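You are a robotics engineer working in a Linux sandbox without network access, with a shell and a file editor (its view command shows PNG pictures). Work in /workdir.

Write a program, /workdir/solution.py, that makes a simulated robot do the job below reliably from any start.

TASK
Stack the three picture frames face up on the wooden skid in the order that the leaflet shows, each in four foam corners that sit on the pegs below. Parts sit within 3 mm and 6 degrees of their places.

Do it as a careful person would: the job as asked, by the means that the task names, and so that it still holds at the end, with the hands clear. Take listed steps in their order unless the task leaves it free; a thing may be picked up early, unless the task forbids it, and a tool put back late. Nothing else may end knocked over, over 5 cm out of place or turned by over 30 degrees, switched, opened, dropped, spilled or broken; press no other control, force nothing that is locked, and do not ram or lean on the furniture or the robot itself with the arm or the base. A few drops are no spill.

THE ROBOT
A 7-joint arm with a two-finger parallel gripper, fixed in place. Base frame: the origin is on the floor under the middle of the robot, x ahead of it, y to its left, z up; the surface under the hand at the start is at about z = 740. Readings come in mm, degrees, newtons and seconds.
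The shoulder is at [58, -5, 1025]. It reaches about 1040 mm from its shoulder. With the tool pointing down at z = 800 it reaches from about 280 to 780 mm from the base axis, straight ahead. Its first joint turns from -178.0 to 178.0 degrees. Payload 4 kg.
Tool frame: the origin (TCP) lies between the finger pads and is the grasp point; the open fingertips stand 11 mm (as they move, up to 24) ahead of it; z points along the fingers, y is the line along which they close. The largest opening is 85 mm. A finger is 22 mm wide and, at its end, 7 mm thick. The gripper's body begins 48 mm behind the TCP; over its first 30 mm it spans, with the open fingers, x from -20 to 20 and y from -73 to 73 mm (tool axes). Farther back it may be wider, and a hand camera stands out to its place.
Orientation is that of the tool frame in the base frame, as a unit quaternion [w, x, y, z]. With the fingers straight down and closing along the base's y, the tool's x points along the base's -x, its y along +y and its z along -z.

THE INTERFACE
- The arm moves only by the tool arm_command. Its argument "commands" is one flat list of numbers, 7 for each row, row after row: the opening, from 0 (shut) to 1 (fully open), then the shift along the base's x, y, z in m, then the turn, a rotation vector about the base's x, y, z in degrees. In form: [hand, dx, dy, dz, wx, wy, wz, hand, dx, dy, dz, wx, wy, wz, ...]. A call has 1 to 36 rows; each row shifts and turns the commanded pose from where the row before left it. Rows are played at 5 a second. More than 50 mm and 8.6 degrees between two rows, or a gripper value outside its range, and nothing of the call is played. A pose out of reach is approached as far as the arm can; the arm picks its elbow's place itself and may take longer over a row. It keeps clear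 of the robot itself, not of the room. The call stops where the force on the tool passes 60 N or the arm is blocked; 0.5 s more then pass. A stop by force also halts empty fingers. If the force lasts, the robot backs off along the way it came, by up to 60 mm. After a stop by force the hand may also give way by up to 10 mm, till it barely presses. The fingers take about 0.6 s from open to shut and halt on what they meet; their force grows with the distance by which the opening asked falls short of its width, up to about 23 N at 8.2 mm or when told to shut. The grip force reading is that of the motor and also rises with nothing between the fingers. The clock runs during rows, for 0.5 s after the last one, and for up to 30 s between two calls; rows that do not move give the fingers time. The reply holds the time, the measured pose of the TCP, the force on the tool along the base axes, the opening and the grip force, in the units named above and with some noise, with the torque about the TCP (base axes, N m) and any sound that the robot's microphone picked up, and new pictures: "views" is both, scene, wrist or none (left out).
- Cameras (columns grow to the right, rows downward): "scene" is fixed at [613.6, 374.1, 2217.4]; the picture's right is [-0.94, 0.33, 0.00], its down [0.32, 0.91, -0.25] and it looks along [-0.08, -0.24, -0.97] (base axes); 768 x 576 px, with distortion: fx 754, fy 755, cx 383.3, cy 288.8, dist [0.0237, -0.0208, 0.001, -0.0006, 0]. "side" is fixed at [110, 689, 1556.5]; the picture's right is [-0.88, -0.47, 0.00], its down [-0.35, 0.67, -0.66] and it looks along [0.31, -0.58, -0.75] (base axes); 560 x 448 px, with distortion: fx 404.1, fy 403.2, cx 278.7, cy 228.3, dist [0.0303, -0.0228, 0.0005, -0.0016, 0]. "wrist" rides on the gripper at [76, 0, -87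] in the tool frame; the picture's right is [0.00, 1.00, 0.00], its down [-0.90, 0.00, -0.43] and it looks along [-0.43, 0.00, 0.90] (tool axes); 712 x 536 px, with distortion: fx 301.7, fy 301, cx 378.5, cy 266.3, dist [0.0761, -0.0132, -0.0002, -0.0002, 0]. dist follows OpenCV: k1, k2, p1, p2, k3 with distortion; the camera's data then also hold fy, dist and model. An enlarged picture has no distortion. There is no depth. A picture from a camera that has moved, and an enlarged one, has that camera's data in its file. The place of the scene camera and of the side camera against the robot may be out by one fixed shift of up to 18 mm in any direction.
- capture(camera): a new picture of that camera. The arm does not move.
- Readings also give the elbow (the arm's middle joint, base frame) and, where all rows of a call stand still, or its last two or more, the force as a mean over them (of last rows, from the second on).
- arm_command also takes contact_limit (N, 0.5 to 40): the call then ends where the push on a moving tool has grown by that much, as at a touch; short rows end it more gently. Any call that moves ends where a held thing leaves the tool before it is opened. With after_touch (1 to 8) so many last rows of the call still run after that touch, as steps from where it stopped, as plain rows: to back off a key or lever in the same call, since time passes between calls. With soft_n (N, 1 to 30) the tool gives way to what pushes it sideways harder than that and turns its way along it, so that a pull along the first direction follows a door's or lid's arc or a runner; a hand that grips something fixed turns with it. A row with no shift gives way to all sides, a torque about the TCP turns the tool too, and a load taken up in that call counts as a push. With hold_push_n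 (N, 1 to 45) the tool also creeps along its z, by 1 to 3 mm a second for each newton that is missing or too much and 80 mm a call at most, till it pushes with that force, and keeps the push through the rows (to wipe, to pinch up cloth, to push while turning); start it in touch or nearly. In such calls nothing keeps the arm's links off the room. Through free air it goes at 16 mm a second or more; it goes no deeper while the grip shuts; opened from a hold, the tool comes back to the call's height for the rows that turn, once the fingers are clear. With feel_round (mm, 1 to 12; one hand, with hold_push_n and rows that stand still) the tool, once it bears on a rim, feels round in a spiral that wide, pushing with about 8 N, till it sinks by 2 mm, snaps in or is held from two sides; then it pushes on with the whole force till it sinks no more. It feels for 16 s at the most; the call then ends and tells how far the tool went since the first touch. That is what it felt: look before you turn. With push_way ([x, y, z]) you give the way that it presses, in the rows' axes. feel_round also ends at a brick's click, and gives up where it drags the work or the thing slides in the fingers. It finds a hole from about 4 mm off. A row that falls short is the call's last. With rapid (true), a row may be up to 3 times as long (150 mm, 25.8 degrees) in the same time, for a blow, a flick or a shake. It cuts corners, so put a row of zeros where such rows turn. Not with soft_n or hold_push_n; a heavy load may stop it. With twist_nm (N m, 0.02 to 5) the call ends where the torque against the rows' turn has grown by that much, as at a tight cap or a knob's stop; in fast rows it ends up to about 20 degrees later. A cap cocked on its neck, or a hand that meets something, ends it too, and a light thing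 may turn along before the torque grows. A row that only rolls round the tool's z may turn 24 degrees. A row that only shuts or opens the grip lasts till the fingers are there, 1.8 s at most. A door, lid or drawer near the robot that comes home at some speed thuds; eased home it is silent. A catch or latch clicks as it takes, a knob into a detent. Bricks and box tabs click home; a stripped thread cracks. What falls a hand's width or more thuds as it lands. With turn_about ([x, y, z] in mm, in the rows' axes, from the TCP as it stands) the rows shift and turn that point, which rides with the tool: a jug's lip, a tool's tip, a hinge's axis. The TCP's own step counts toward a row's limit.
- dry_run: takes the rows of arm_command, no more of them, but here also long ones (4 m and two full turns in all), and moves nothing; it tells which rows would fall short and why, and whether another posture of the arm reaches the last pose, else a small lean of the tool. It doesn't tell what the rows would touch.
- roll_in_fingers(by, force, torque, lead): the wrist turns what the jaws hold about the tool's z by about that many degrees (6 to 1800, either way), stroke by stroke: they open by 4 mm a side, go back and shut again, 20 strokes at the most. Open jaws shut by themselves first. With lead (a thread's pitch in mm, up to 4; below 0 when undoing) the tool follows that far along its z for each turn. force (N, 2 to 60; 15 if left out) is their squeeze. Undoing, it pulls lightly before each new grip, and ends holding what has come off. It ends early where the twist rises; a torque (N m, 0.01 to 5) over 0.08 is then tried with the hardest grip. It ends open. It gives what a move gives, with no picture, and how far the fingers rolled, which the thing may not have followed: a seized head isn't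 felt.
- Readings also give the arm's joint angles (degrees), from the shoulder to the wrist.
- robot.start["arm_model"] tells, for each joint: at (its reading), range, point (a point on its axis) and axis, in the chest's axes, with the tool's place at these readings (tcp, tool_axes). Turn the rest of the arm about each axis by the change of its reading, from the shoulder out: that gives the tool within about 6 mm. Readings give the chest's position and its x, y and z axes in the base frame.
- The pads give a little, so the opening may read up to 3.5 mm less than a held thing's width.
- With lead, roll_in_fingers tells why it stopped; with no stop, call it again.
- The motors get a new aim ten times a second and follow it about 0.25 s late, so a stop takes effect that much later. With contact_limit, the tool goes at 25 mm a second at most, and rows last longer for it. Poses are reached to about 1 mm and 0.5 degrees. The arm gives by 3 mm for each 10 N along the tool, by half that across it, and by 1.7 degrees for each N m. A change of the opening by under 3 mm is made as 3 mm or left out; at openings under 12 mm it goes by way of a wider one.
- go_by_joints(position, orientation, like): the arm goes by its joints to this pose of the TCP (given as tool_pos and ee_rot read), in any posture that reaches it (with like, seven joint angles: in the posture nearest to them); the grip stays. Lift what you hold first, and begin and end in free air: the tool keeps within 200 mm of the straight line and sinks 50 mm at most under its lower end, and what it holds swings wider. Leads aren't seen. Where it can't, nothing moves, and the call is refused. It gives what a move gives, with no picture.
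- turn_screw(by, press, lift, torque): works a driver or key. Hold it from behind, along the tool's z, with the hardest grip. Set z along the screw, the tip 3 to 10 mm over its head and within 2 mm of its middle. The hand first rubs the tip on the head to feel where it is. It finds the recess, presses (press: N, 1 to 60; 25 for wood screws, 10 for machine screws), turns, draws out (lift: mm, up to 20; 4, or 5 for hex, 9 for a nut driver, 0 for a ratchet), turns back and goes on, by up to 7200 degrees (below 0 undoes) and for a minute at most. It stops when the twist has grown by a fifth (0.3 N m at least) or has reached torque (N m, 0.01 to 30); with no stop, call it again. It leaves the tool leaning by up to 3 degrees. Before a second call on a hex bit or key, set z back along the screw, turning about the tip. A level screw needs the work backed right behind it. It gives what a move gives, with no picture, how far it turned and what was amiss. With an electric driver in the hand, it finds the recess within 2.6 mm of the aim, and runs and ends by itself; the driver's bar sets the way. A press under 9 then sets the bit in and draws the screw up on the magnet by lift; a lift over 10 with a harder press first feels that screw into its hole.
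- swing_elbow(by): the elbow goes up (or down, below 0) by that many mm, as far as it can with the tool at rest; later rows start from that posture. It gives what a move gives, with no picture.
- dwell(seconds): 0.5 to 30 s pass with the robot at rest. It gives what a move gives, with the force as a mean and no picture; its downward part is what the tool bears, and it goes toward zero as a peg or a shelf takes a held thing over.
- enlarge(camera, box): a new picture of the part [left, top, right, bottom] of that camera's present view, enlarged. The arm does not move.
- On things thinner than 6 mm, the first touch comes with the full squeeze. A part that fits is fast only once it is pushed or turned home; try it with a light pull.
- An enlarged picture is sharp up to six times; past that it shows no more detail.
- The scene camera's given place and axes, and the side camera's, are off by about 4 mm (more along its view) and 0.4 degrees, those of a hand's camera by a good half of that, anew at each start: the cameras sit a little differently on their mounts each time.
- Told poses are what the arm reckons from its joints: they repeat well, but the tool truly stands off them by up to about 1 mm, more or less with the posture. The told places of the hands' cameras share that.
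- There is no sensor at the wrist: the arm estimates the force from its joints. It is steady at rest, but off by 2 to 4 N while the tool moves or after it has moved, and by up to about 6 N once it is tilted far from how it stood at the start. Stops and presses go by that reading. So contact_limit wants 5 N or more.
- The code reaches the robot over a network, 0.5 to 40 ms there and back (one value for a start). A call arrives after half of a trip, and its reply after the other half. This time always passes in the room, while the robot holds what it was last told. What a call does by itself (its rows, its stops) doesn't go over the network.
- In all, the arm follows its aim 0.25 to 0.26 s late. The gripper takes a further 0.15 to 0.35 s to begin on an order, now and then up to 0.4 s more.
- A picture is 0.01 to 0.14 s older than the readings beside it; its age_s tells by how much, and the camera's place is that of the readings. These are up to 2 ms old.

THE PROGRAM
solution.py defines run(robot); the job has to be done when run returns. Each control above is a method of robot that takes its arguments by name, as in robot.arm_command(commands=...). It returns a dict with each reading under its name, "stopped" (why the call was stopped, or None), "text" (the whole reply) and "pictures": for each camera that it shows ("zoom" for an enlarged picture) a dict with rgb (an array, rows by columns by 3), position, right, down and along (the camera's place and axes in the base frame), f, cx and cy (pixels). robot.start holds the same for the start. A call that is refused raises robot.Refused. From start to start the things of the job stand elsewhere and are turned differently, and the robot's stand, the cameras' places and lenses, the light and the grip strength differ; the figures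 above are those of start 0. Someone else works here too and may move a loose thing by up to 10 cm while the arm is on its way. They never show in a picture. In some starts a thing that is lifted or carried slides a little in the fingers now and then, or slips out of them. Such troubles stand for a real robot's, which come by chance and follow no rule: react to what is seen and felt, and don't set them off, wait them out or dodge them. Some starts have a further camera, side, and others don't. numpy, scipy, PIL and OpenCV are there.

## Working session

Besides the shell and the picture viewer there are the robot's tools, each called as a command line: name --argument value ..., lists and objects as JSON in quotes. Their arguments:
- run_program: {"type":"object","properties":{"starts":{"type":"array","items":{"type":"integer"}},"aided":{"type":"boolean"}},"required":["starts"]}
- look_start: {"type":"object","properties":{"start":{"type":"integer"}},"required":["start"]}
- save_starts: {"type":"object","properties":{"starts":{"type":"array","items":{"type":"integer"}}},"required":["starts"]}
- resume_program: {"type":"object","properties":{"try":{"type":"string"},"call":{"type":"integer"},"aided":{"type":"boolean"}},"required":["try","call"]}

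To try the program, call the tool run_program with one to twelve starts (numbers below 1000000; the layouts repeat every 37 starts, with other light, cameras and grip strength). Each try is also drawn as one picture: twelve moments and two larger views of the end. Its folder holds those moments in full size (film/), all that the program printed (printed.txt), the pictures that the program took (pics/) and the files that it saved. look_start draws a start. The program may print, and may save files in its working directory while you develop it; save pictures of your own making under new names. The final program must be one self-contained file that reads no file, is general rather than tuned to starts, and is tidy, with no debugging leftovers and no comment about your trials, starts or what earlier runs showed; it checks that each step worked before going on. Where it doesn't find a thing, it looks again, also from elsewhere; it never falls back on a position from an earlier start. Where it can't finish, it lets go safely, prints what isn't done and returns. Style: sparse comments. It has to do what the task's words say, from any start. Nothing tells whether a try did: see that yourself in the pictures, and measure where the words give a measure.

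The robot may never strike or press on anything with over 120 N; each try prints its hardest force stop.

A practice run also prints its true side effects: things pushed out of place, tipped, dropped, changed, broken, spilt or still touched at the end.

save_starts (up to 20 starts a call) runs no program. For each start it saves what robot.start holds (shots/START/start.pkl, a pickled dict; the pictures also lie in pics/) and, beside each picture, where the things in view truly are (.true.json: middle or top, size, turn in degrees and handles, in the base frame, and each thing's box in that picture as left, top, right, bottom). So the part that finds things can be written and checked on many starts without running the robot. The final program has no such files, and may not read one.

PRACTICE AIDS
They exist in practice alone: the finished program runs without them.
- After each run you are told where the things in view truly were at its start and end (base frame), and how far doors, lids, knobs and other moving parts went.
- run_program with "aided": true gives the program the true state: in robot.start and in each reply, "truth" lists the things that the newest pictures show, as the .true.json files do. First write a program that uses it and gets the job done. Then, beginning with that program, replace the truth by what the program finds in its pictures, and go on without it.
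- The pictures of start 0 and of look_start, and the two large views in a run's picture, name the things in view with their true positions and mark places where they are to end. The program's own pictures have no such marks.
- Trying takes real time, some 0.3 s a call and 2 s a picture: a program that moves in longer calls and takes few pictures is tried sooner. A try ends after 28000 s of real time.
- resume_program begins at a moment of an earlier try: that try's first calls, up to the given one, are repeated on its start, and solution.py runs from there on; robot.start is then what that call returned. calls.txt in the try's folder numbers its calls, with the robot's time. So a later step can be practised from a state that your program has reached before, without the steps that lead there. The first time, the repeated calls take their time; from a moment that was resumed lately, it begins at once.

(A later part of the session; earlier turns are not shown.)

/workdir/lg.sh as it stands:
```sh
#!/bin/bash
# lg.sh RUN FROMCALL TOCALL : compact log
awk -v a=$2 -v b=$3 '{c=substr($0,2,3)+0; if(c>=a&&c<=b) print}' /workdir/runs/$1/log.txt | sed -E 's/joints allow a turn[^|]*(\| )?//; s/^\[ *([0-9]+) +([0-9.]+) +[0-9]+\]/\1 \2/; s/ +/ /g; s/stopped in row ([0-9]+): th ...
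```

run_program --starts '[3,5,2,7,8,9,10,11]'

```text
start 3: the program ran to its end; ended at 663 s after 394 calls; force stops 0; side effects: none; picture: runs/010_start3/film.png
truly, at the start (base frame, mm): wooden skid middle [433.0, 264.0, 757.0], turned -147.0 degrees; foam stacking corner middle [501.0, 55.0, 765.0], turned -133.0 degrees; foam stacking corner middle [557.0, 112.0, 765.0], turned 137.0 degrees; foam stacking corner middle [647.0, -123.0, 762.0], turned 94.0 degrees; foam stacking corner middle [643.0, 206.0, 765.0], turned -130.0 degrees; black picture frame middle [257.0, 375.0, 754.0], turned 44.0 degrees; foam stacking corner middle [586.0, -11.0, 765.0], turned -138.0 degrees; foam stacking corner middle [614.0, 55.0, 765.0], turned -43.0 degrees; foam stacking corner middle [670.0, 112.0, 765.0], turned -46.0 degrees; foam stacking corner middle [786.0, -67.0, 759.0], turned 32.0 degrees; red picture frame middle [299.0, 581.0, 754.0], turned -41.0 degrees; foam stacking corner middle [847.0, 4.0, 759.0], turned -68.0 degrees; foam stacking corner middle [741.0, 158.0, 765.0], turned 81.0 degrees; foam stacking corner middle [735.0, 6.0, 765.0], turned -135.0 degrees; foam stacking corner middle [911.0, 261.0, 759.0], turned 89.0 degrees; gold picture frame middle [59.0, 507.0, 753.0], turned 154.0 degrees
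truly, at the end (base frame, mm): wooden skid middle [433.0, 263.0, 757.0], turned -147.0 degrees; foam stacking corner middle [522.0, 259.0, 786.0], turned 123.0 degrees; foam stacking corner middle [401.0, 180.0, 786.0], turned 33.0 degrees; foam stacking corner middle [402.0, 180.0, 848.0], turned 33.0 degrees; foam stacking corner middle [465.0, 346.0, 786.0], turned -147.0 degrees; black picture frame middle [433.0, 263.0, 789.0], turned 33.0 degrees; foam stacking corner middle [523.0, 259.0, 817.0], turned 123.0 degrees; foam stacking corner middle [344.0, 268.0, 786.0], turned -58.0 degrees; foam stacking corner middle [402.0, 180.0, 817.0], turned 33.0 degrees; foam stacking corner middle [464.0, 347.0, 848.0], turned -147.0 degrees; red picture frame middle [434.0, 264.0, 820.0], turned -147.0 degrees; foam stacking corner middle [344.0, 269.0, 848.0], turned -57.0 degrees; foam stacking corner middle [465.0, 346.0, 817.0], turned -147.0 degrees; foam stacking corner middle [344.0, 268.0, 817.0], turned -58.0 degrees; foam stacking corner middle [523.0, 259.0, 848.0], turned 123.0 degrees; gold picture frame middle [433.0, 264.0, 851.0], turned -146.0 degrees
Done: the three frames are stacked.
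calls 394 clock 661.4 cpu 104 real 861

start 5: the program ran to its end; ended at 630 s after 389 calls; force stops 0; side effects: none; picture: runs/010_start5/film.png
truly, at the start (base frame, mm): wooden skid middle [340.0, 358.0, 757.0], turned -48.0 degrees; foam stacking corner middle [540.0, 343.0, 765.0], turned 37.0 degrees; foam stacking corner middle [196.0, 273.0, 759.0], turned 56.0 degrees; foam stacking corner middle [495.0, 256.0, 765.0], turned -61.0 degrees; foam stacking corner middle [782.0, 313.0, 759.0], turned -140.0 degrees; black picture frame middle [105.0, 438.0, 754.0], turned 138.0 degrees; foam stacking corner middle [401.0, 112.0, 765.0], turned -102.0 degrees; foam stacking corner middle [508.0, 161.0, 765.0], turned -43.0 degrees; foam stacking corner middle [564.0, 218.0, 765.0], turned -46.0 degrees; foam stacking corner middle [444.0, 460.0, 759.0], turned -35.0 degrees; red picture frame middle [182.0, 701.0, 754.0], turned -39.0 degrees; foam stacking corner middle [682.0, 70.0, 759.0], turned -6.0 degrees; foam stacking corner middle [605.0, 292.0, 765.0], turned 161.0 degrees; foam stacking corner middle [597.0, 10.0, 759.0], turned 82.0 degrees; foam stacking corner middle [494.0, 50.0, 765.0], turned 41.0 degrees; gold picture frame middle [13.0, 612.0, 754.0], turned -38.0 degrees
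truly, at the end (base frame, mm): wooden skid middle [340.0, 357.0, 757.0], turned -48.0 degrees; foam stacking corner middle [350.0, 269.0, 786.0], turned 42.0 degrees; foam stacking corner middle [331.0, 445.0, 786.0], turned -138.0 degrees; foam stacking corner middle [254.0, 376.0, 786.0], turned -48.0 degrees; foam stacking corner middle [254.0, 376.0, 848.0], turned -48.0 degrees; black picture frame middle [340.0, 357.0, 789.0], turned 132.0 degrees; foam stacking corner middle [427.0, 340.0, 817.0], turned 132.0 degrees; foam stacking corner middle [331.0, 446.0, 817.0], turned -138.0 degrees; foam stacking corner middle [254.0, 376.0, 817.0], turned -48.0 degrees; foam stacking corner middle [427.0, 340.0, 786.0], turned 132.0 degrees; red picture frame middle [341.0, 358.0, 820.0], turned -48.0 degrees; foam stacking corner middle [351.0, 269.0, 848.0], turned 42.0 degrees; foam stacking corner middle [351.0, 269.0, 817.0], turned 42.0 degrees; foam stacking corner middle [331.0, 446.0, 848.0], turned -137.0 degrees; foam stacking corner middle [427.0, 340.0, 848.0], turned 133.0 degrees; gold picture frame middle [341.0, 358.0, 851.0], turned -48.0 degrees
Setback: the grip on the corner failed.
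Setback: the corner does not sit in its place.
Done: the three frames are stacked.
calls 389 clock 629.7 cpu 64 real 840

start 2: the program ran to its end; ended at 584 s after 372 calls; force stops 0; side effects: none; picture: runs/010_start2/film.png
truly, at the start (base frame, mm): wooden skid middle [450.0, -37.0, 757.0], turned -87.0 degrees; foam stacking corner middle [391.0, -215.0, 765.0], turned -49.0 degrees; foam stacking corner middle [309.0, -87.0, 759.0], turned -141.0 degrees; foam stacking corner middle [593.0, 7.0, 759.0], turned -87.0 degrees; foam stacking corner middle [697.0, -486.0, 759.0], turned -38.0 degrees; black picture frame middle [377.0, 185.0, 754.0], turned -5.0 degrees; foam stacking corner middle [293.0, -292.0, 764.0], turned -121.0 degrees; foam stacking corner middle [423.0, -295.0, 765.0], turned -88.0 degrees; foam stacking corner middle [513.0, -297.0, 765.0], turned -64.0 degrees; foam stacking corner middle [523.0, -201.0, 765.0], turned 55.0 degrees; red picture frame middle [555.0, 246.0, 754.0], turned -95.0 degrees; foam stacking corner middle [326.0, -406.0, 765.0], turned -142.0 degrees; foam stacking corner middle [732.0, -341.0, 759.0], turned -177.0 degrees; foam stacking corner middle [595.0, -216.0, 765.0], turned -1.0 degrees; foam stacking corner middle [430.0, -465.0, 759.0], turned -15.0 degrees; gold picture frame middle [375.0, 407.0, 754.0], turned 66.0 degrees
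truly, at the end (base frame, mm): wooden skid middle [450.0, -37.0, 757.0], turned -87.0 degrees; foam stacking corner middle [402.0, -111.0, 786.0], turned 2.0 degrees; foam stacking corner middle [506.0, -106.0, 786.0], turned 93.0 degrees; foam stacking corner middle [499.0, 38.0, 786.0], turned -177.0 degrees; foam stacking corner middle [402.0, -110.0, 848.0], turned 3.0 degrees; black picture frame middle [451.0, -37.0, 789.0], turned -87.0 degrees; foam stacking corner middle [402.0, -110.0, 817.0], turned 3.0 degrees; foam stacking corner middle [500.0, 38.0, 817.0], turned -177.0 degrees; foam stacking corner middle [396.0, 33.0, 817.0], turned -87.0 degrees; foam stacking corner middle [395.0, 32.0, 786.0], turned -87.0 degrees; red picture frame middle [452.0, -36.0, 820.0], turned -87.0 degrees; foam stacking corner middle [506.0, -106.0, 848.0], turned 93.0 degrees; foam stacking corner middle [500.0, 38.0, 848.0], turned -177.0 degrees; foam stacking corner middle [506.0, -106.0, 817.0], turned 93.0 degrees; foam stacking corner middle [396.0, 33.0, 848.0], turned -87.0 degrees; gold picture frame middle [451.0, -36.0, 851.0], turned 92.0 degrees
Setback: the corner is not where it was.
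Done: the three frames are stacked.
calls 372 clock 583.4 cpu 62 real 764

start 7: the program ran to its end; ended at 677 s after 426 calls; force stops 0; side effects: none; picture: runs/010_start7/film.png
truly, at the start (base frame, mm): wooden skid middle [348.0, 442.0, 757.0], turned -54.0 degrees; foam stacking corner middle [297.0, 273.0, 759.0], turned 112.0 degrees; foam stacking corner middle [619.0, 32.0, 759.0], turned -112.0 degrees; foam stacking corner middle [482.0, 315.0, 765.0], turned 73.0 degrees; foam stacking corner middle [534.0, 378.0, 765.0], turned -15.0 degrees; black picture frame middle [151.0, 540.0, 754.0], turned 45.0 degrees; foam stacking corner middle [406.0, 126.0, 759.0], turned 137.0 degrees; foam stacking corner middle [508.0, 232.0, 765.0], turned -43.0 degrees; foam stacking corner middle [564.0, 288.0, 765.0], turned -46.0 degrees; foam stacking corner middle [840.0, 330.0, 759.0], turned 80.0 degrees; red picture frame middle [218.0, 716.0, 754.0], turned -45.0 degrees; foam stacking corner middle [537.0, 108.0, 765.0], turned 133.0 degrees; foam stacking corner middle [603.0, 148.0, 764.0], turned 84.0 degrees; foam stacking corner middle [786.0, 198.0, 759.0], turned -23.0 degrees; foam stacking corner middle [683.0, 315.0, 765.0], turned 94.0 degrees; gold picture frame middle [4.0, 659.0, 754.0], turned 89.0 degrees
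truly, at the end (base frame, mm): wooden skid middle [348.0, 443.0, 757.0], turned -54.0 degrees; foam stacking corner middle [433.0, 415.0, 786.0], turned 126.0 degrees; foam stacking corner middle [349.0, 532.0, 848.0], turned -144.0 degrees; foam stacking corner middle [348.0, 531.0, 786.0], turned -144.0 degrees; foam stacking corner middle [264.0, 470.0, 786.0], turned -53.0 degrees; black picture frame middle [349.0, 443.0, 789.0], turned 126.0 degrees; foam stacking corner middle [349.0, 532.0, 817.0], turned -144.0 degrees; foam stacking corner middle [349.0, 354.0, 786.0], turned 36.0 degrees; foam stacking corner middle [434.0, 415.0, 817.0], turned 126.0 degrees; foam stacking corner middle [349.0, 354.0, 848.0], turned 36.0 degrees; red picture frame middle [349.0, 443.0, 820.0], turned 126.0 degrees; foam stacking corner middle [349.0, 354.0, 817.0], turned 36.0 degrees; foam stacking corner middle [434.0, 414.0, 848.0], turned 126.0 degrees; foam stacking corner middle [264.0, 470.0, 848.0], turned -52.0 degrees; foam stacking corner middle [264.0, 470.0, 817.0], turned -53.0 degrees; gold picture frame middle [349.0, 442.0, 851.0], turned 126.0 degrees
Setback: the grip on the corner failed.
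Setback: the corner does not sit in its place.
Done: the three frames are stacked.
calls 426 clock 675.5 cpu 73 real 941

start 8: the program ran to its end; ended at 649 s after 402 calls; force stops 0; side effects: none; picture: runs/010_start8/film.png
truly, at the start (base frame, mm): wooden skid middle [420.0, 396.0, 757.0], turned -45.0 degrees; foam stacking corner middle [306.0, 272.0, 759.0], turned 78.0 degrees; foam stacking corner middle [488.0, 170.0, 765.0], turned -114.0 degrees; foam stacking corner middle [556.0, 285.0, 765.0], turned 2.0 degrees; foam stacking corner middle [651.0, 330.0, 765.0], turned -24.0 degrees; black picture frame middle [218.0, 478.0, 754.0], turned 43.0 degrees; foam stacking corner middle [414.0, 129.0, 763.0], turned -37.0 degrees; foam stacking corner middle [578.0, 161.0, 765.0], turned -43.0 degrees; foam stacking corner middle [603.0, 224.0, 765.0], turned 135.0 degrees; foam stacking corner middle [705.0, 183.0, 765.0], turned -88.0 degrees; red picture frame middle [291.0, 651.0, 754.0], turned -47.0 degrees; foam stacking corner middle [763.0, -10.0, 759.0], turned -60.0 degrees; foam stacking corner middle [610.0, 46.0, 765.0], turned -20.0 degrees; foam stacking corner middle [794.0, 95.0, 759.0], turned 151.0 degrees; foam stacking corner middle [856.0, 272.0, 759.0], turned 40.0 degrees; gold picture frame middle [62.0, 603.0, 754.0], turned -10.0 degrees
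truly, at the end (base frame, mm): wooden skid middle [420.0, 396.0, 757.0], turned -45.0 degrees; foam stacking corner middle [508.0, 382.0, 786.0], turned 135.0 degrees; foam stacking corner middle [433.0, 309.0, 786.0], turned 45.0 degrees; foam stacking corner middle [406.0, 484.0, 786.0], turned -135.0 degrees; foam stacking corner middle [333.0, 411.0, 786.0], turned -45.0 degrees; black picture frame middle [420.0, 397.0, 789.0], turned 135.0 degrees; foam stacking corner middle [407.0, 484.0, 817.0], turned -135.0 degrees; foam stacking corner middle [333.0, 411.0, 817.0], turned -45.0 degrees; foam stacking corner middle [508.0, 382.0, 817.0], turned 135.0 degrees; foam stacking corner middle [434.0, 309.0, 817.0], turned 45.0 degrees; red picture frame middle [421.0, 397.0, 820.0], turned -45.0 degrees; foam stacking corner middle [434.0, 309.0, 848.0], turned 44.0 degrees; foam stacking corner middle [509.0, 383.0, 848.0], turned 135.0 degrees; foam stacking corner middle [333.0, 412.0, 848.0], turned -45.0 degrees; foam stacking corner middle [406.0, 485.0, 848.0], turned -135.0 degrees; gold picture frame middle [421.0, 397.0, 851.0], turned -45.0 degrees
Setback: the corner does not sit in its place.
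Done: the three frames are stacked.
calls 402 clock 647.0 cpu 67 real 835

start 9: the program ran to its end; ended at 623 s after 386 calls; force stops 0; side effects: none; picture: runs/010_start9/film.png
truly, at the start (base frame, mm): wooden skid middle [373.0, 338.0, 757.0], turned -40.0 degrees; foam stacking corner middle [316.0, 160.0, 759.0], turned 94.0 degrees; foam stacking corner middle [655.0, 255.0, 765.0], turned 69.0 degrees; foam stacking corner middle [236.0, 258.0, 759.0], turned 116.0 degrees; foam stacking corner middle [570.0, 345.0, 763.0], turned -107.0 degrees; black picture frame middle [162.0, 433.0, 754.0], turned 131.0 degrees; foam stacking corner middle [488.0, 44.0, 765.0], turned -42.0 degrees; foam stacking corner middle [543.0, 126.0, 765.0], turned -43.0 degrees; foam stacking corner middle [600.0, 182.0, 765.0], turned -46.0 degrees; foam stacking corner middle [666.0, 106.0, 765.0], turned 9.0 degrees; red picture frame middle [235.0, 599.0, 754.0], turned -49.0 degrees; foam stacking corner middle [557.0, -23.0, 765.0], turned -93.0 degrees; foam stacking corner middle [528.0, 234.0, 765.0], turned -168.0 degrees; foam stacking corner middle [818.0, 255.0, 759.0], turned -115.0 degrees; foam stacking corner middle [463.0, 170.0, 765.0], turned -114.0 degrees; gold picture frame middle [54.0, 545.0, 754.0], turned 41.0 degrees
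truly, at the end (base frame, mm): wooden skid middle [373.0, 338.0, 757.0], turned -40.0 degrees; foam stacking corner middle [285.0, 345.0, 786.0], turned -40.0 degrees; foam stacking corner middle [396.0, 251.0, 817.0], turned 49.0 degrees; foam stacking corner middle [462.0, 332.0, 786.0], turned 140.0 degrees; foam stacking corner middle [463.0, 331.0, 817.0], turned 140.0 degrees; black picture frame middle [374.0, 339.0, 789.0], turned 140.0 degrees; foam stacking corner middle [463.0, 331.0, 848.0], turned 140.0 degrees; foam stacking corner middle [352.0, 425.0, 817.0], turned -130.0 degrees; foam stacking corner middle [285.0, 345.0, 817.0], turned -40.0 degrees; foam stacking corner middle [352.0, 425.0, 848.0], turned -130.0 degrees; red picture frame middle [375.0, 338.0, 820.0], turned -40.0 degrees; foam stacking corner middle [285.0, 345.0, 848.0], turned -40.0 degrees; foam stacking corner middle [352.0, 424.0, 786.0], turned -130.0 degrees; foam stacking corner middle [395.0, 252.0, 848.0], turned 49.0 degrees; foam stacking corner middle [396.0, 252.0, 786.0], turned 50.0 degrees; gold picture frame middle [374.0, 338.0, 851.0], turned 140.0 degrees
Setback: the corner does not sit in its place.
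Setback: the corner does not sit in its place.
Done: the three frames are stacked.
calls 386 clock 621.5 cpu 74 real 837

start 10: the program ran to its end; ended at 912 s after 495 calls; force stops 0; side effects: none; picture: runs/010_start10/film.png
truly, at the start (base frame, mm): wooden skid middle [373.0, 414.0, 757.0], turned -39.0 degrees; foam stacking corner middle [725.0, 167.0, 762.0], turned -50.0 degrees; foam stacking corner middle [365.0, 124.0, 764.0], turned -3.0 degrees; foam stacking corner middle [233.0, 330.0, 759.0], turned -158.0 degrees; foam stacking corner middle [565.0, 327.0, 765.0], turned -41.0 degrees; black picture frame middle [141.0, 482.0, 754.0], turned 48.0 degrees; foam stacking corner middle [318.0, 224.0, 759.0], turned 136.0 degrees; foam stacking corner middle [514.0, 156.0, 765.0], turned -41.0 degrees; foam stacking corner middle [538.0, 238.0, 765.0], turned 42.0 degrees; foam stacking corner middle [624.0, 273.0, 765.0], turned 46.0 degrees; red picture frame middle [135.0, 733.0, 754.0], turned -26.0 degrees; foam stacking corner middle [521.0, -8.0, 765.0], turned -78.0 degrees; foam stacking corner middle [449.0, 61.0, 765.0], turned -78.0 degrees; foam stacking corner middle [638.0, 141.0, 765.0], turned 143.0 degrees; foam stacking corner middle [682.0, 218.0, 765.0], turned 139.0 degrees; gold picture frame middle [27.0, 585.0, 754.0], turned 48.0 degrees
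truly, at the end (base frame, mm): wooden skid middle [373.0, 414.0, 757.0], turned -39.0 degrees; foam stacking corner middle [284.0, 421.0, 848.0], turned -39.0 degrees; foam stacking corner middle [351.0, 500.0, 817.0], turned -129.0 degrees; foam stacking corner middle [462.0, 410.0, 786.0], turned 141.0 degrees; foam stacking corner middle [284.0, 420.0, 786.0], turned -39.0 degrees; black picture frame middle [374.0, 415.0, 789.0], turned 141.0 degrees; foam stacking corner middle [350.0, 500.0, 786.0], turned -129.0 degrees; foam stacking corner middle [284.0, 420.0, 817.0], turned -39.0 degrees; foam stacking corner middle [396.0, 330.0, 786.0], turned 51.0 degrees; foam stacking corner middle [463.0, 410.0, 817.0], turned 141.0 degrees; red picture frame middle [375.0, 415.0, 820.0], turned -39.0 degrees; foam stacking corner middle [521.0, -8.0, 765.0], turned -78.0 degrees; foam stacking corner middle [397.0, 330.0, 817.0], turned 51.0 degrees; foam stacking corner middle [351.0, 500.0, 848.0], turned -129.0 degrees; foam stacking corner middle [463.0, 410.0, 848.0], turned 141.0 degrees; gold picture frame middle [27.0, 585.0, 754.0], turned 48.0 degrees
Setback: the corner is not where it was.
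Setback: no corner can be taken.
Setback: no corner can be taken.
Setback: no corner can be taken.
Setback: no corner can be taken.
Setback: no corner can be taken.
Setback: no corner can be taken.
Setback: no corner can be taken.
Setback: no corner can be taken.
Setback: no corner can be taken.
Setback: no corner can be taken.
Setback: no corner can be taken.
Not done: there were too many setbacks. Not in place: 1 x gold frame, 1 x corner
calls 495 clock 911.8 cpu 215 real 1109

start 11: the program ran to its end; ended at 764 s after 440 calls; force stops 0; side effects: none; picture: runs/010_start11/film.png
truly, at the start (base frame, mm): wooden skid middle [467.0, 172.0, 757.0], turned -92.0 degrees; foam stacking corner middle [326.0, 90.0, 759.0], turned -79.0 degrees; foam stacking corner middle [315.0, 181.0, 759.0], turned 50.0 degrees; foam stacking corner middle [768.0, -244.0, 759.0], turned 107.0 degrees; foam stacking corner middle [608.0, 94.0, 759.0], turned 159.0 degrees; black picture frame middle [375.0, 410.0, 754.0], turned -4.0 degrees; foam stacking corner middle [373.0, -305.0, 759.0], turned 87.0 degrees; foam stacking corner middle [421.0, -128.0, 765.0], turned 44.0 degrees; foam stacking corner middle [503.0, -95.0, 765.0], turned -91.0 degrees; foam stacking corner middle [607.0, -28.0, 765.0], turned -145.0 degrees; red picture frame middle [575.0, 526.0, 754.0], turned 156.0 degrees; foam stacking corner middle [339.0, -143.0, 765.0], turned -83.0 degrees; foam stacking corner middle [457.0, -251.0, 759.0], turned 151.0 degrees; foam stacking corner middle [284.0, -44.0, 762.0], turned 88.0 degrees; foam stacking corner middle [556.0, -168.0, 765.0], turned -134.0 degrees; gold picture frame middle [348.0, 598.0, 754.0], turned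 164.0 degrees
truly, at the end (base frame, mm): wooden skid middle [468.0, 171.0, 757.0], turned -92.0 degrees; foam stacking corner middle [419.0, 244.0, 786.0], turned -91.0 degrees; foam stacking corner middle [518.0, 97.0, 786.0], turned 88.0 degrees; foam stacking corner middle [419.0, 243.0, 848.0], turned -91.0 degrees; foam stacking corner middle [522.0, 242.0, 786.0], turned 178.0 degrees; black picture frame middle [468.0, 170.0, 789.0], turned 89.0 degrees; foam stacking corner middle [523.0, 243.0, 848.0], turned 179.0 degrees; foam stacking corner middle [523.0, 242.0, 817.0], turned 178.0 degrees; foam stacking corner middle [518.0, 97.0, 817.0], turned 88.0 degrees; foam stacking corner middle [414.0, 101.0, 786.0], turned -2.0 degrees; red picture frame middle [469.0, 170.0, 820.0], turned 89.0 degrees; foam stacking corner middle [419.0, 243.0, 817.0], turned -91.0 degrees; foam stacking corner middle [519.0, 97.0, 848.0], turned 88.0 degrees; foam stacking corner middle [284.0, -44.0, 762.0], turned 87.0 degrees; foam stacking corner middle [414.0, 100.0, 817.0], turned -1.0 degrees; gold picture frame middle [348.0, 598.0, 754.0], turned 164.0 degrees
Setback: the corner is not where it was.
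Setback: the corner is not where it was.
Setback: no corner can be taken.
Setback: no corner can be taken.
Setback: no corner can be taken.
Setback: no corner can be taken.
Setback: no corner can be taken.
Setback: no corner can be taken.
Setback: no corner can be taken.
Setback: no corner can be taken.
Setback: no corner can be taken.
Setback: no corner can be taken.
Setback: no corner can be taken.
Not done: there were too many setbacks. Not in place: 1 x gold frame, 1 x corner
calls 440 clock 763.7 cpu 136 real 945
```

```bash
cd /workdir; for s in 10 11; do echo == $s; grep -E "TROUBLE|PRINT|GONE|NEW|now|> survey|loosen" runs/010_start$s/log.txt | cut -c1-330 | head -40; done
```

```text
== 10
[  2    2.3     1] > survey
[  9    3.4     5]   missing {'red': 1, 'gold': 1, 'corner': 10}  NEW <black [139.1 478.1 743.9] yaw 47.8 tilt 0.3> <corner [565.9 321.9 738.6] yaw -41.0 tilt 0.6> <corner [230.2 326.  735.9] yaw -157.9 tilt 0.6> <corner? [537.6 232.  739.9] yaw 41.7 tilt 1.2>
[ 12    9.5     9]   now <corner [535.6 234.3 740.7] yaw 41.7 tilt 0.6>
[ 21    9.5    13]   missing {'red': 1, 'gold': 1, 'corner': 2}  NEW <corner? [521.1 -18.4 735.2] yaw -77.7 tilt 0.7> <corner [622.5 268.8 739.5] yaw 45.5 tilt 0.5> <corner [721.9 164.  736.5] yaw -49.8 tilt 6.7> <corner [681.1 213.8 739.6] yaw 138.5 tilt 0.7> <corner [635.5 137.8 741.3] yaw 142.4 tilt 0.4> <corner [315.  221.2 
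[ 24   20.4    18]   now <corner?? [518.1 -10.4 741.7] yaw -77.7 tilt 0.3>
[ 26   20.4    20]   missing {'red': 1, 'gold': 1}  NEW <corner [518.1 -10.5 741.5] yaw -77.7 tilt 0.3> <corner [445.5  58.7 741.2] yaw -78.1 tilt 0.3>
[ 34   45.9    28]   missing {}  NEW <gold [ 25.8 581.4 741. ] yaw 47.8 tilt 0.6> <red [133.2 726.1 744.9] yaw 153.9 tilt 1.2>
[ 48   69.7    29]   missing {'corner': 1} GONE <corner [230.2 326.  735.9] yaw -157.9 tilt 0.6> 
[ 48   69.7    29] PRINT Setback: the corner is not where it was.
[ 80  182.4   107]   missing {}  NEW <corner [255.8 251.7 739.1] yaw -157.8 tilt 0.6>
[ 80  182.4   107] > survey
[166  307.2   114]   . arm_c 6 [406.4 320.6 795.2] F [0.9, 0.5, -0.3] op 47.6 9.0 [ 40  40  -4 100   3  40  96] joints allow a turn about the tool's z of: [330.0, -130.0] | stopped in row 6: the force on the tool changed by as much as was asked; the commanded pose now lies on the r
[230  408.1   121]   . arm_c 6 [340.7 507.1 832.3] F [0.4, 0.5, -0.2] op 47.6 9.2 [ 60  48  12  77 -28  59 -76] joints allow a turn about the tool's z of: [120.0, -310.0] | stopped in row 4: the force on the tool changed by as much as was asked; the commanded pose now lies on the r
[306  524.8   129]   . arm_c 12 [343.6 375.8 842.8] F [-0.5, 0.9, -0.1] op 22.0 25.0 [ 65  35  18 100 -15  46 -79] joints allow a turn about the tool's z of: [140.0, -320.0] | stopped in row 12: the force on the tool changed by as much as was asked; the commanded pose now lies on the 
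[372  629.8   136] ! TROUBLE in choose no corner can be taken
[372  629.8   136] PRINT Setback: no corner can be taken.
[380  645.9   140]   now <corner [521.4  -9.8 746.3] yaw -77.6 tilt 0.3>
[387  665.9   144] ! TROUBLE in choose no corner can be taken
[387  665.9   144] PRINT Setback: no corner can be taken.
[391  673.6   148]   now <corner [520.9  -9.9 745.5] yaw -77.7 tilt 0.1>
[395  684.3   153] ! TROUBLE in choose no corner can be taken
[395  684.3   153] PRINT Setback: no corner can be taken.
[403  702.1   157]   now <corner [521.9  -9.6 745.4] yaw -77.7 tilt 0.4>
[410  722.0   160] ! TROUBLE in choose no corner can be taken
[410  722.0   160] PRINT Setback: no corner can be taken.
[414  729.5   165]   now <corner [521.8 -10.3 745.7] yaw -77.6 tilt 0.4>
[418  739.6   168] ! TROUBLE in choose no corner can be taken
[418  739.6   168] PRINT Setback: no corner can be taken.
[426  757.0   172]   now <corner [520.8 -10.5 744.9] yaw -77.7 tilt 0.3>
[434  776.9   176] ! TROUBLE in choose no corner can be taken
[434  776.9   176] PRINT Setback: no corner can be taken.
[438  784.5   180]   now <corner [521.4 -10.  745.8] yaw -77.6 tilt 0.1>
[441  794.4   184] ! TROUBLE in choose no corner can be taken
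[441  794.4   184] PRINT Setback: no corner can be taken.
[449  811.5   188]   now <corner [521.2  -9.6 745.8] yaw -77.7 tilt 0.3>
[456  830.7   191] ! TROUBLE in choose no corner can be taken
[456  830.7   191] PRINT Setback: no corner can be taken.
[460  837.4   195]   now <corner [521.7  -9.5 745.5] yaw -77.8 tilt 0.3>
[467  847.6   200] ! TROUBLE in choose no corner can be taken
[467  847.6   200] PRINT Setback: no corner can be taken.
== 11
[  2   13.6     1] > survey
[  8   15.2     4]   missing {'skid': 1, 'black': 1, 'red': 1, 'gold': 1, 'corner': 8}  NEW <corner [ 455.4 -248.   733.3] yaw 151.3 tilt 0.7> <corner [ 371.8 -302.7  733.4] yaw 87.4 tilt 0.2> <corner [283.8 -38.8 735. ] yaw 87.7 tilt 8.3> <corner [ 337.1 -138.9  738.6] yaw -82.6 tilt 1.0>
[ 14   21.1     8]   missing {'skid': 1, 'black': 1, 'red': 1, 'gold': 1, 'corner': 4}  NEW <corner [ 767.6 -241.9  731.9] yaw 106.7 tilt 0.9> <corner [ 554.1 -166.1  738.8] yaw -133.7 tilt 0.1> <corner [ 418.7 -126.6  738.6] yaw 44.3 tilt 0.3> <corner [500.9 -93.1 738.7] yaw -91.0 tilt 0.5>
[ 20   26.9    12]   missing {'skid': 1, 'black': 1, 'red': 1, 'gold': 1, 'corner': 1}  NEW <corner [605.4  94.4 733.7] yaw 159.5 tilt 0.5> <corner [605.  -27.9 739.4] yaw -144.5 tilt 0.1> <corner [321.8  89.8 732.2] yaw -78.7 tilt 0.5>
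[ 24   33.0    15]   missing {'black': 1, 'red': 1, 'gold': 1}  NEW <corner [312.  178.  732.3] yaw 50.2 tilt 0.3>
[ 28   40.3    18]   missing {'gold': 1}  NEW <black [372.8 405.9 740.8] yaw 176.1 tilt 0.2> <red [572.4 522.3 740.9] yaw 156.1 tilt 0.3>
[ 31   45.0    20]   missing {}  NEW <gold [346.9 593.3 741.1] yaw 164.6 tilt 0.9>
[ 59   87.8    22]   . arm_c 6 [533.6  98.1 800.2] F [0.7, -0.2, -1.2] op 47.7 10.5 [  8  41  -7  97   7  42 -18] joints allow a turn about the tool's z of: [210.0, -240.0] | stopped in row 5: the force on the tool changed by as much as was asked; the commanded pose now lies on the r
[ 68   97.0    22]   . arm_c 6 [532.3  97.9 794.1] F [1.7, -0.8, 1.1] op 47.7 10.7 [  8  41  -6  99   6  39 -18] joints allow a turn about the tool's z of: [210.0, -240.0] | stopped in row 6: the force on the tool changed by as much as was asked; the commanded pose now lies on the r
[ 96  133.4    26]   missing {} GONE <corner [321.8  89.8 732.2] yaw -78.7 tilt 0.5> NEW <corner [326.1 141.5 740.3] yaw -80.2 tilt 0.2>
[ 96  133.4    26] PRINT Setback: the corner is not where it was.
[186  273.7    36]   now <corner? [283.8 -38.8 735. ] yaw 87.7 tilt 8.3>
[186  273.7    36] PRINT Setback: the corner is not where it was.
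[191  280.9    40]   now <corner?? [288.3 -45.3 743.7] yaw 87.7 tilt 8.4>
[192  280.9    42]   missing {}  NEW <corner [288.3 -45.4 743.7] yaw 87.8 tilt 8.4>
[257  394.0    48]   . arm_c 6 [413.8  88.4 826.2] F [-0.9, -1.1, 1.7] op 47.1 11.5 [-12  32 -34 118  27  37  49] joints allow a turn about the tool's z of: [320.0, -170.0] | stopped in row 6: the force on the tool changed by as much as was asked; the commanded pose now lies on the r
[297  460.1    52]   . arm_c 6 [532.8  96.5 856.1] F [2.4, 0.4, 0.7] op 47.7 10.7 [ 21  36  15  95 -12  51  -3] joints allow a turn about the tool's z of: [210.0, -240.0] | stopped in row 6: the force on the tool changed by as much as was asked; the commanded pose now lies on the r
[338  531.5    56]   . arm_c 6 [419.5 255.6 863.3] F [0.1, -0.6, -1.1] op 47.7 11.1 [ 25  28   0 111 -23  37 -98] joints allow a turn about the tool's z of: [110.0, -360.0] | stopped in row 5: the force on the tool changed by as much as was asked; the commanded pose now lies on the r
[352  545.9    57] ! TROUBLE in choose no corner can be taken
[352  545.9    57] PRINT Setback: no corner can be taken.
[357  552.3    61]   now <corner [288.4 -44.7 744.6] yaw 87.8 tilt 8.5>
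[361  567.3    64] ! TROUBLE in choose no corner can be taken
[361  567.3    64] PRINT Setback: no corner can be taken.
[365  572.8    68]   now <corner [289.2 -44.8 742.9] yaw 87.6 tilt 8.3>
[368  580.7    72] ! TROUBLE in choose no corner can be taken
[368  580.7    72] PRINT Setback: no corner can be taken.
[372  591.6    76]   now <corner [288.6 -45.3 743. ] yaw 87.7 tilt 8.2>
[377  605.4    80] ! TROUBLE in choose no corner can be taken
[377  605.4    80] PRINT Setback: no corner can be taken.
[382  615.0    84]   now <corner [287.5 -44.2 741.3] yaw 87.9 tilt 7.6>
[386  626.7    88] ! TROUBLE in choose no corner can be taken
[386  626.7    88] PRINT Setback: no corner can be taken.
[390  637.5    92]   now <corner [288.8 -45.1 743.9] yaw 87.8 tilt 8.5>
[396  651.3    96] ! TROUBLE in choose no corner can be taken
[396  651.3    96] PRINT Setback: no corner can be taken.
[400  662.3   101]   now <corner [288.1 -44.6 744.3] yaw 87.8 tilt 8.5>
[403  675.7   104] ! TROUBLE in choose no corner can be taken
[403  675.7   104] PRINT Setback: no corner can be taken.
[407  686.1   108]   now <corner [289.3 -44.5 743. ] yaw 87.7 tilt 8.4>
[410  699.1   112] ! TROUBLE in choose no corner can be taken
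```

View /workdir/runs/010_start10/film.png

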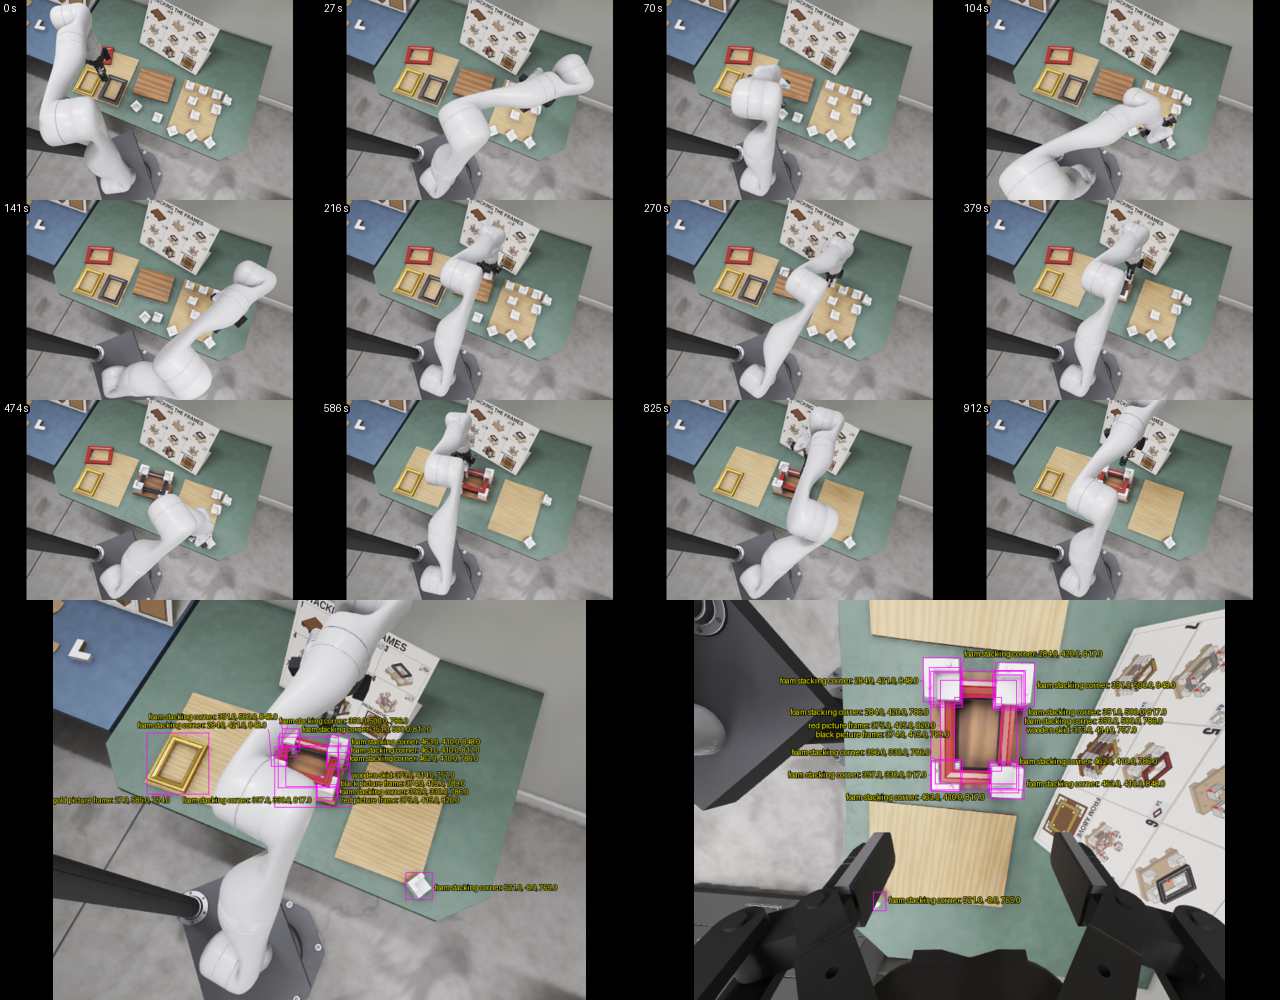

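```bash
cd /workdir; for s in 5 7 8 9 2; do echo == $s; grep -E "TROUBLE|PRINT" runs/010_start$s/log.txt | cut -c1-200; done; ./lg.sh 010_start10 44 80 | cut -c1-170 | head -90
```

```text
== 5
[ 71  102.6    25] ! TROUBLE in take the grip on the corner failed
[ 71  102.6    25] PRINT Setback: the grip on the corner failed.
[251  388.3    43] ! TROUBLE in put the corner does not sit in its place
[251  388.3    43] PRINT Setback: the corner does not sit in its place.
[389  629.7    64] PRINT Done: the three frames are stacked.
[389  629.7    64] PRINT calls 389 clock 629.7 cpu 64 real 840
== 7
[300  465.8    44] ! TROUBLE in take the grip on the corner failed
[300  465.8    44] PRINT Setback: the grip on the corner failed.
[329  514.0    48] ! TROUBLE in put the corner does not sit in its place
[329  514.0    48] PRINT Setback: the corner does not sit in its place.
[426  675.5    73] PRINT Done: the three frames are stacked.
[426  675.5    73] PRINT calls 426 clock 675.5 cpu 73 real 941
== 8
[370  596.7    54] ! TROUBLE in put the corner does not sit in its place
[370  596.7    54] PRINT Setback: the corner does not sit in its place.
[402  647.0    67] PRINT Done: the three frames are stacked.
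[402  647.0    67] PRINT calls 402 clock 647.0 cpu 67 real 835
== 9
[241  360.3    41] ! TROUBLE in put the corner does not sit in its place
[241  360.3    41] PRINT Setback: the corner does not sit in its place.
[314  490.6    58] ! TROUBLE in put the corner does not sit in its place
[314  490.6    58] PRINT Setback: the corner does not sit in its place.
[386  621.5    74] PRINT Done: the three frames are stacked.
[386  621.5    74] PRINT calls 386 clock 621.5 cpu 74 real 837
== 2
[113  168.3    34] PRINT Setback: the corner is not where it was.
[372  583.4    62] PRINT Done: the three frames are stacked.
[372  583.4    62] PRINT calls 372 clock 583.4 cpu 62 real 764
44 64.7 mount [0.01, 1.98, -3.59, -0.09, -0.11, -0.0] [372.8 412.8 767. ] yaw 141.0 tilt 0.0 0.8
44 64.7 < calibrate True
44 64.7 > choose corner [[-71.8 -51.8 0. ] yaw 0.0 tilt 0.0]
44 64.7 < choose [<corner [230.2 326. 735.9] yaw -157.9 tilt 0.6>, <plan w48.0 o64.0 c0.0 lean 1 roll -39 slot [-71.8 -51.8 0. ]>, [[-71.8 -51.8 0. ] yaw 0.0 tilt 0.0]]
45 67.0 . a 4 [322.2 446.2 994.2] F [0.8, 1.7, -0.1] op 64.0 0.1 [ 66 32 0 73 10 77 -104] 
46 69.7 . a 11 [242.7 331.6 834.7] F [0.1, 0.7, 1.7] op 64.0 0.0 [ 48 29 -17 116 13 38 -52] 
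46 69.7 > scan
48 69.7 best find_corner v 32 C sup 0.41 share 0.52 [250.2 255. 737.5] yaw -157.7 tilt 21.4
48 69.7 missing {'corner': 1} GONE <corner [230.2 326. 735.9] yaw -157.9 tilt 0.6> 
48 69.7 PRINT Setback: the corner is not where it was.
48 69.7 > take_stock
49 71.9 . a 3 [242.8 331.6 894.4] F [2.1, 0.0, -2.2] op 64.4 0.1 [ 46 22 -20 111 9 48 -48] 
50 73.8 . a 4 [242.8 331.6 894.3] F [2.2, 0.3, -2.0] op 85.2 0.1 [ 46 22 -20 111 9 48 -48] 
50 73.8 > look_around [242.7 331.6 834.7]
51 78.6 . a 21 [ 516.8 -69.1 1008.2] F [0.9, 0.7, -0.6] op 85.2 0.0 [-36 28 -33 83 5 74 93] 
51 78.6 > scan
52 78.6 > inspect C [[252.1 56.1 743. ]] 26
53 78.6 best tumbled_fits v 34 C sup 0.51 share 0.65 [277.2 33.8 768.3] yaw 169.3 tilt 90.0
53 78.6 < inspect False
53 78.6 > inspect C [[252.1 -67.9 743. ]] 26
54 78.6 best tumbled_fits v 35 C sup 0.52 share 0.64 [276.4 -46.7 765.8] yaw -171.8 tilt 90.0
54 78.6 < inspect False
54 78.6 > inspect C [[ 352.1 -303.9 743. ]] 26
55 78.6 best tumbled_fits v 36 C sup 0.91 share 0.25 [ 342.7 -286.4 767.9] yaw 154.6 tilt 85.5
55 78.6 < inspect False
55 78.6 > inspect C [[ 324.1 -163.9 743. ]] 26
56 78.6 best tumbled_fits v 37 C sup 0.00 share 0.00 [ 359.5 -201.1 776.4] yaw 51.8 tilt 82.2
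56 78.6 < inspect False
56 78.6 missing {'corner': 1} 
57 104.4 . a 31 [ 440.5 50.7 1014.2] F [1.2, 0.6, -2.1] op 85.2 0.0 [ 12 4 -8 112 20 53 -124] 
57 104.4 > scan
58 104.4 > inspect C [[226.7 127.4 743. ]] 26
59 104.4 best tumbled_fits v 39 C sup 0.49 share 0.64 [221.8 123.1 783.6] yaw -85.6 tilt 119.6
59 104.4 < inspect False
59 104.4 > inspect C [[382.7 251.4 743. ]] 26
60 104.4 best tumbled_fits v 40 C sup 0.49 share 0.57 [422. 213.3 775.8] yaw 14.3 tilt 67.2
60 104.4 < inspect False
60 104.4 > inspect C [[278.7 79.4 743. ]] 26
61 104.4 best tumbled_fits v 41 C sup 0.44 share 0.63 [301. 116.8 784.3] yaw -35.1 tilt 92.4
61 104.4 < inspect False
61 104.4 > inspect C [[334.7 43.4 743. ]] 26
62 104.4 best tumbled_fits v 42 C sup 0.51 share 0.58 [325.4 45.6 759.2] yaw 135.1 tilt 87.9
62 104.4 < inspect False
62 104.4 missing {'corner': 1} 
63 130.1 . a 33 [ 536.6 30. 1033.4] F [0.8, 1.2, -1.7] op 85.2 0.1 [-11 32 -37 73 27 89 80] 
63 130.1 > scan
65 130.1 best find_corner v 44 C sup 0.44 share 0.64 [ 189.3 -276.6 744.1] yaw -133.0 tilt 1.5
66 130.1 best find_corner v 45 C sup 0.47 share 0.62 [ 178.7 -288.1 742.2] yaw -133.0 tilt 7.1
67 130.1 best find_corner v 46 C sup 0.45 share 0.64 [ 180.3 -286.3 740.1] yaw 136.8 tilt 12.4
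67 130.1 > inspect C [[256. -5.5 743. ]] 26
68 130.1 best tumbled_fits v 47 C sup 0.49 share 0.63 [253.7 -22.2 785.9] yaw 147.0 tilt 130.0
68 130.1 < inspect False
68 130.1 > inspect C [[ 108. -357.5 743. ]] 26
69 130.1 best tumbled_fits v 48 C sup 0.49 share 0.64 [ 97.1 -340.3 775.2] yaw -132.9 tilt 90.0
69 130.1 < inspect False
69 130.1 > inspect C [[ 416. -289.5 743. ]] 26
70 130.1 best tumbled_fits v 49 C sup 0.50 share 0.59 [ 442.6 -295.6 778.1] yaw -20.4 tilt 125.5
70 130.1 < inspect False
70 130.1 > inspect C [[ 820. -161.5 743. ]] 26
71 130.1 best tumbled_fits v 50 C sup 0.49 share 0.38 [ 792.1 -143.5 762.8] yaw 114.8 tilt 42.7
71 130.1 < inspect False
71 130.1 missing {'corner': 1} 
72 156.7 . a 31 [ 584.3 47.1 1012.9] F [1.3, 1.0, -0.3] op 85.2 0.1 [ 12 45 8 48 2 103 -96] 
72 156.7 > scan
73 156.7 > inspect C [[271.1 59.2 743. ]] 26
74 156.7 best tumbled_fits v 52 C sup 0.51 share 0.63 [277.2 71.7 789.4] yaw 120.9 tilt 135.7
74 156.7 < inspect False
74 156.7 > inspect C [[271.1 -72.8 743. ]] 26
75 156.7 best tumbled_fits v 53 C sup 0.51 share 0.61 [298.2 -50.9 765.4] yaw 3.3 tilt 89.8
75 156.7 < inspect False
75 156.7 > inspect C [[335.1 47.2 743. ]] 26
76 156.7 best tumbled_fits v 54 C sup 0.53 share 0.64 [358.6 26.4 774.8] yaw -9.2 tilt 90.2
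76 156.7 < inspect False
76 156.7 > inspect C [[375.1 267.2 743. ]] 26
77 156.7 best tumbled_fits v 55 C sup 0.48 share 0.29 [377.5 286.8 781.6] yaw 131.4 tilt 104.3
77 156.7 < inspect False
77 156.7 missing {'corner': 1} 
78 182.4 . a 30 [ 496.7 -157.3 995.4] F [0.6, -2.1, 0.1] op 85.2 0.0 [-60 40 -43 77 -3 80 95] 
78 182.4 > scan
80 182.4 best find_corner v 57 C sup 0.71 share 0.69 [255.8 251.7 739.1] yaw -157.8 tilt 0.6
80 182.4 missing {} NEW <corner [255.8 251.7 739.1] yaw -157.8 tilt 0.6>
80 182.4 > survey
80 182.4 > check_stack
```

```bash
cd /workdir; ./lg.sh 010_start5 62 80 | cut -c1-170; echo; ./lg.sh 010_start7 293 302 | cut -c1-170
```

```text
62 89.5 . a 11 [206. 265.5 838.4] F [2.2, 0.1, -1.6] op 64.5 0.0 [ 28 27 -44 129 34 36 49] 
62 89.5 > scan
64 89.5 best find_corner v 36 C sup 0.50 share 0.43 [186.3 121.7 743. ] yaw -88.4 tilt 15.6
64 89.5 > locate <corner [194.5 272.8 740.2] yaw 55.9 tilt 0.3>
65 89.5 best locate v 37 C sup 0.78 share 0.53 [195.1 273.9 740.1] yaw 56.0 tilt 0.4
65 89.5 > take <corner [195.1 273.9 740.1] yaw 56.0 tilt 0.4> [[ 0. -14. 28.3] yaw 90.0 tilt 180.0, 48.0, 64.0] [206.5 266.1 768.4] yaw 146.0 tilt 179.6
66 91.9 . a 2 [206.3 266.6 838.2] F [2.1, -0.3, -1.5] op 64.5 0.0 [ 28 28 -44 128 34 36 49] 
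67 95.5 . a 15 [205.9 264.9 768.3] F [1.6, 0.0, 1.5] op 64.5 0.0 [ 40 36 -29 132 49 22 35] 
68 97.2 . a 4 [205.9 264.9 768.3] F [1.6, 0.1, 1.5] op 52.4 0.2 [ 40 36 -29 132 49 22 35] 
69 99.0 . a 4 [205.9 264.9 768.3] F [1.6, 0.1, 1.6] op 45.3 0.1 [ 40 36 -29 132 49 22 35] 
70 100.7 . a 4 [205.9 264.9 768.3] F [1.6, 0.1, 1.5] op 64.5 0.0 [ 40 36 -29 132 49 22 35] 
71 102.6 . a 7 [205.6 265.8 838.3] F [1.9, 0.5, -1.0] op 64.5 0.2 [ 28 28 -45 128 34 36 49] 
71 102.6 ! TROUBLE in take the grip on the corner failed
71 102.6 PRINT Setback: the grip on the corner failed.
71 102.6 > take_stock
72 103.8 . a 3 [206. 265.6 897.8] F [1.8, -0.1, -0.3] op 64.5 0.1 [ 18 20 -54 124 23 47 59] 
73 105.5 . a 4 [206. 265.7 897.8] F [1.8, 0.0, -0.3] op 85.2 0.1 [ 18 20 -54 124 23 47 59] 
73 105.5 > look_around [205.6 265.8 838.3]
74 107.3 . a 6 [ 248.3 244.9 1013.3] F [0.8, 0.3, -1.1] op 85.2 0.1 [-15 15 -70 107 4 69 98] 
75 108.5 . a 3 [ 248.9 245.3 1077.8] F [1.5, -0.8, -0.2] op 85.2 0.2 [-21 11 -74 98 0 81 101] 
76 112.5 . go_by 0 [ 248.8 245.4 1077.9] F [1.6, -0.1, -0.8] op 85.2 0.0 [ 32 2 -11 99 -9 82 112] 
77 113.8 . a 4 [ 249. 245.7 1012.7] F [1.2, -0.2, 0.0] op 85.2 0.0 [ 32 6 -11 108 -9 70 113] 
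77 113.8 > scan
79 113.8 best find_corner v 39 C sup 0.79 share 0.52 [263.3 244. 740.1] yaw 61.1 tilt 0.2
80 113.8 best find_corner v 40 C sup 0.46 share 0.57 [138.4 192.6 743.5] yaw 90.5 tilt 9.9
80 113.8 missing {} GONE <corner? [195.1 273.9 740.1] yaw 56.0 tilt 0.4> NEW <corner [263.3 244. 740.1] yaw 61.1 tilt 0.2>
80 113.8 > check_stack

293 453.0 > locate <corner [789. 198.3 738. ] yaw -23.0 tilt 0.6>
294 453.0 best locate v 99 C sup 0.78 share 0.52 [787.1 196.7 740.5] yaw -22.9 tilt 0.2
294 453.0 > take <corner [787.1 196.7 740.5] yaw -22.9 tilt 0.2> [[ 0. -15.8 28.1] yaw 90.0 tilt 170.0, 48.0, 64.0] [780.9 182.2 768.6] yaw 67.1 tilt 170.1
295 454.9 . a 2 [779.1 176.9 838.2] F [1.5, 0.3, -1.3] op 64.4 0.0 [10 70 -1 25 -8 80 58] 
296 458.9 . a 17 [780.7 183. 769.5] F [0.1, -1.4, 0.0] op 64.4 0.0 [10 74 -1 28 -8 72 59] 
297 460.6 . a 4 [781.7 183.1 769.2] F [0.7, -0.4, 0.8] op 52.6 0.0 [10 74 -1 28 -8 73 59] 
298 462.3 . a 4 [781.7 183.1 769.2] F [0.8, -0.4, 0.7] op 45.4 0.1 [10 74 -1 28 -8 73 59] 
299 464.0 . a 4 [781.7 183.1 769.2] F [0.7, -0.4, 0.6] op 64.4 0.0 [10 74 -1 28 -8 73 59] 
300 465.8 . a 6 [779.9 178.1 839. ] F [0.9, 0.3, 0.3] op 64.4 0.0 [10 70 -1 24 -7 80 58] 
300 465.8 ! TROUBLE in take the grip on the corner failed
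300 465.8 PRINT Setback: the grip on the corner failed.
300 465.8 > take_stock
301 466.9 . a 3 [764.8 174.4 899. ] F [0.9, -1.4, -0.6] op 64.4 0.2 [10 65 -2 26 -7 84 57] 
302 468.6 . a 4 [764.8 174.5 899. ] F [1.6, -1.3, -0.5] op 85.3 0.0 [10 65 -2 26 -7 84 57] 
302 468.6 > look_around [779.9 178.1 839. ]
```

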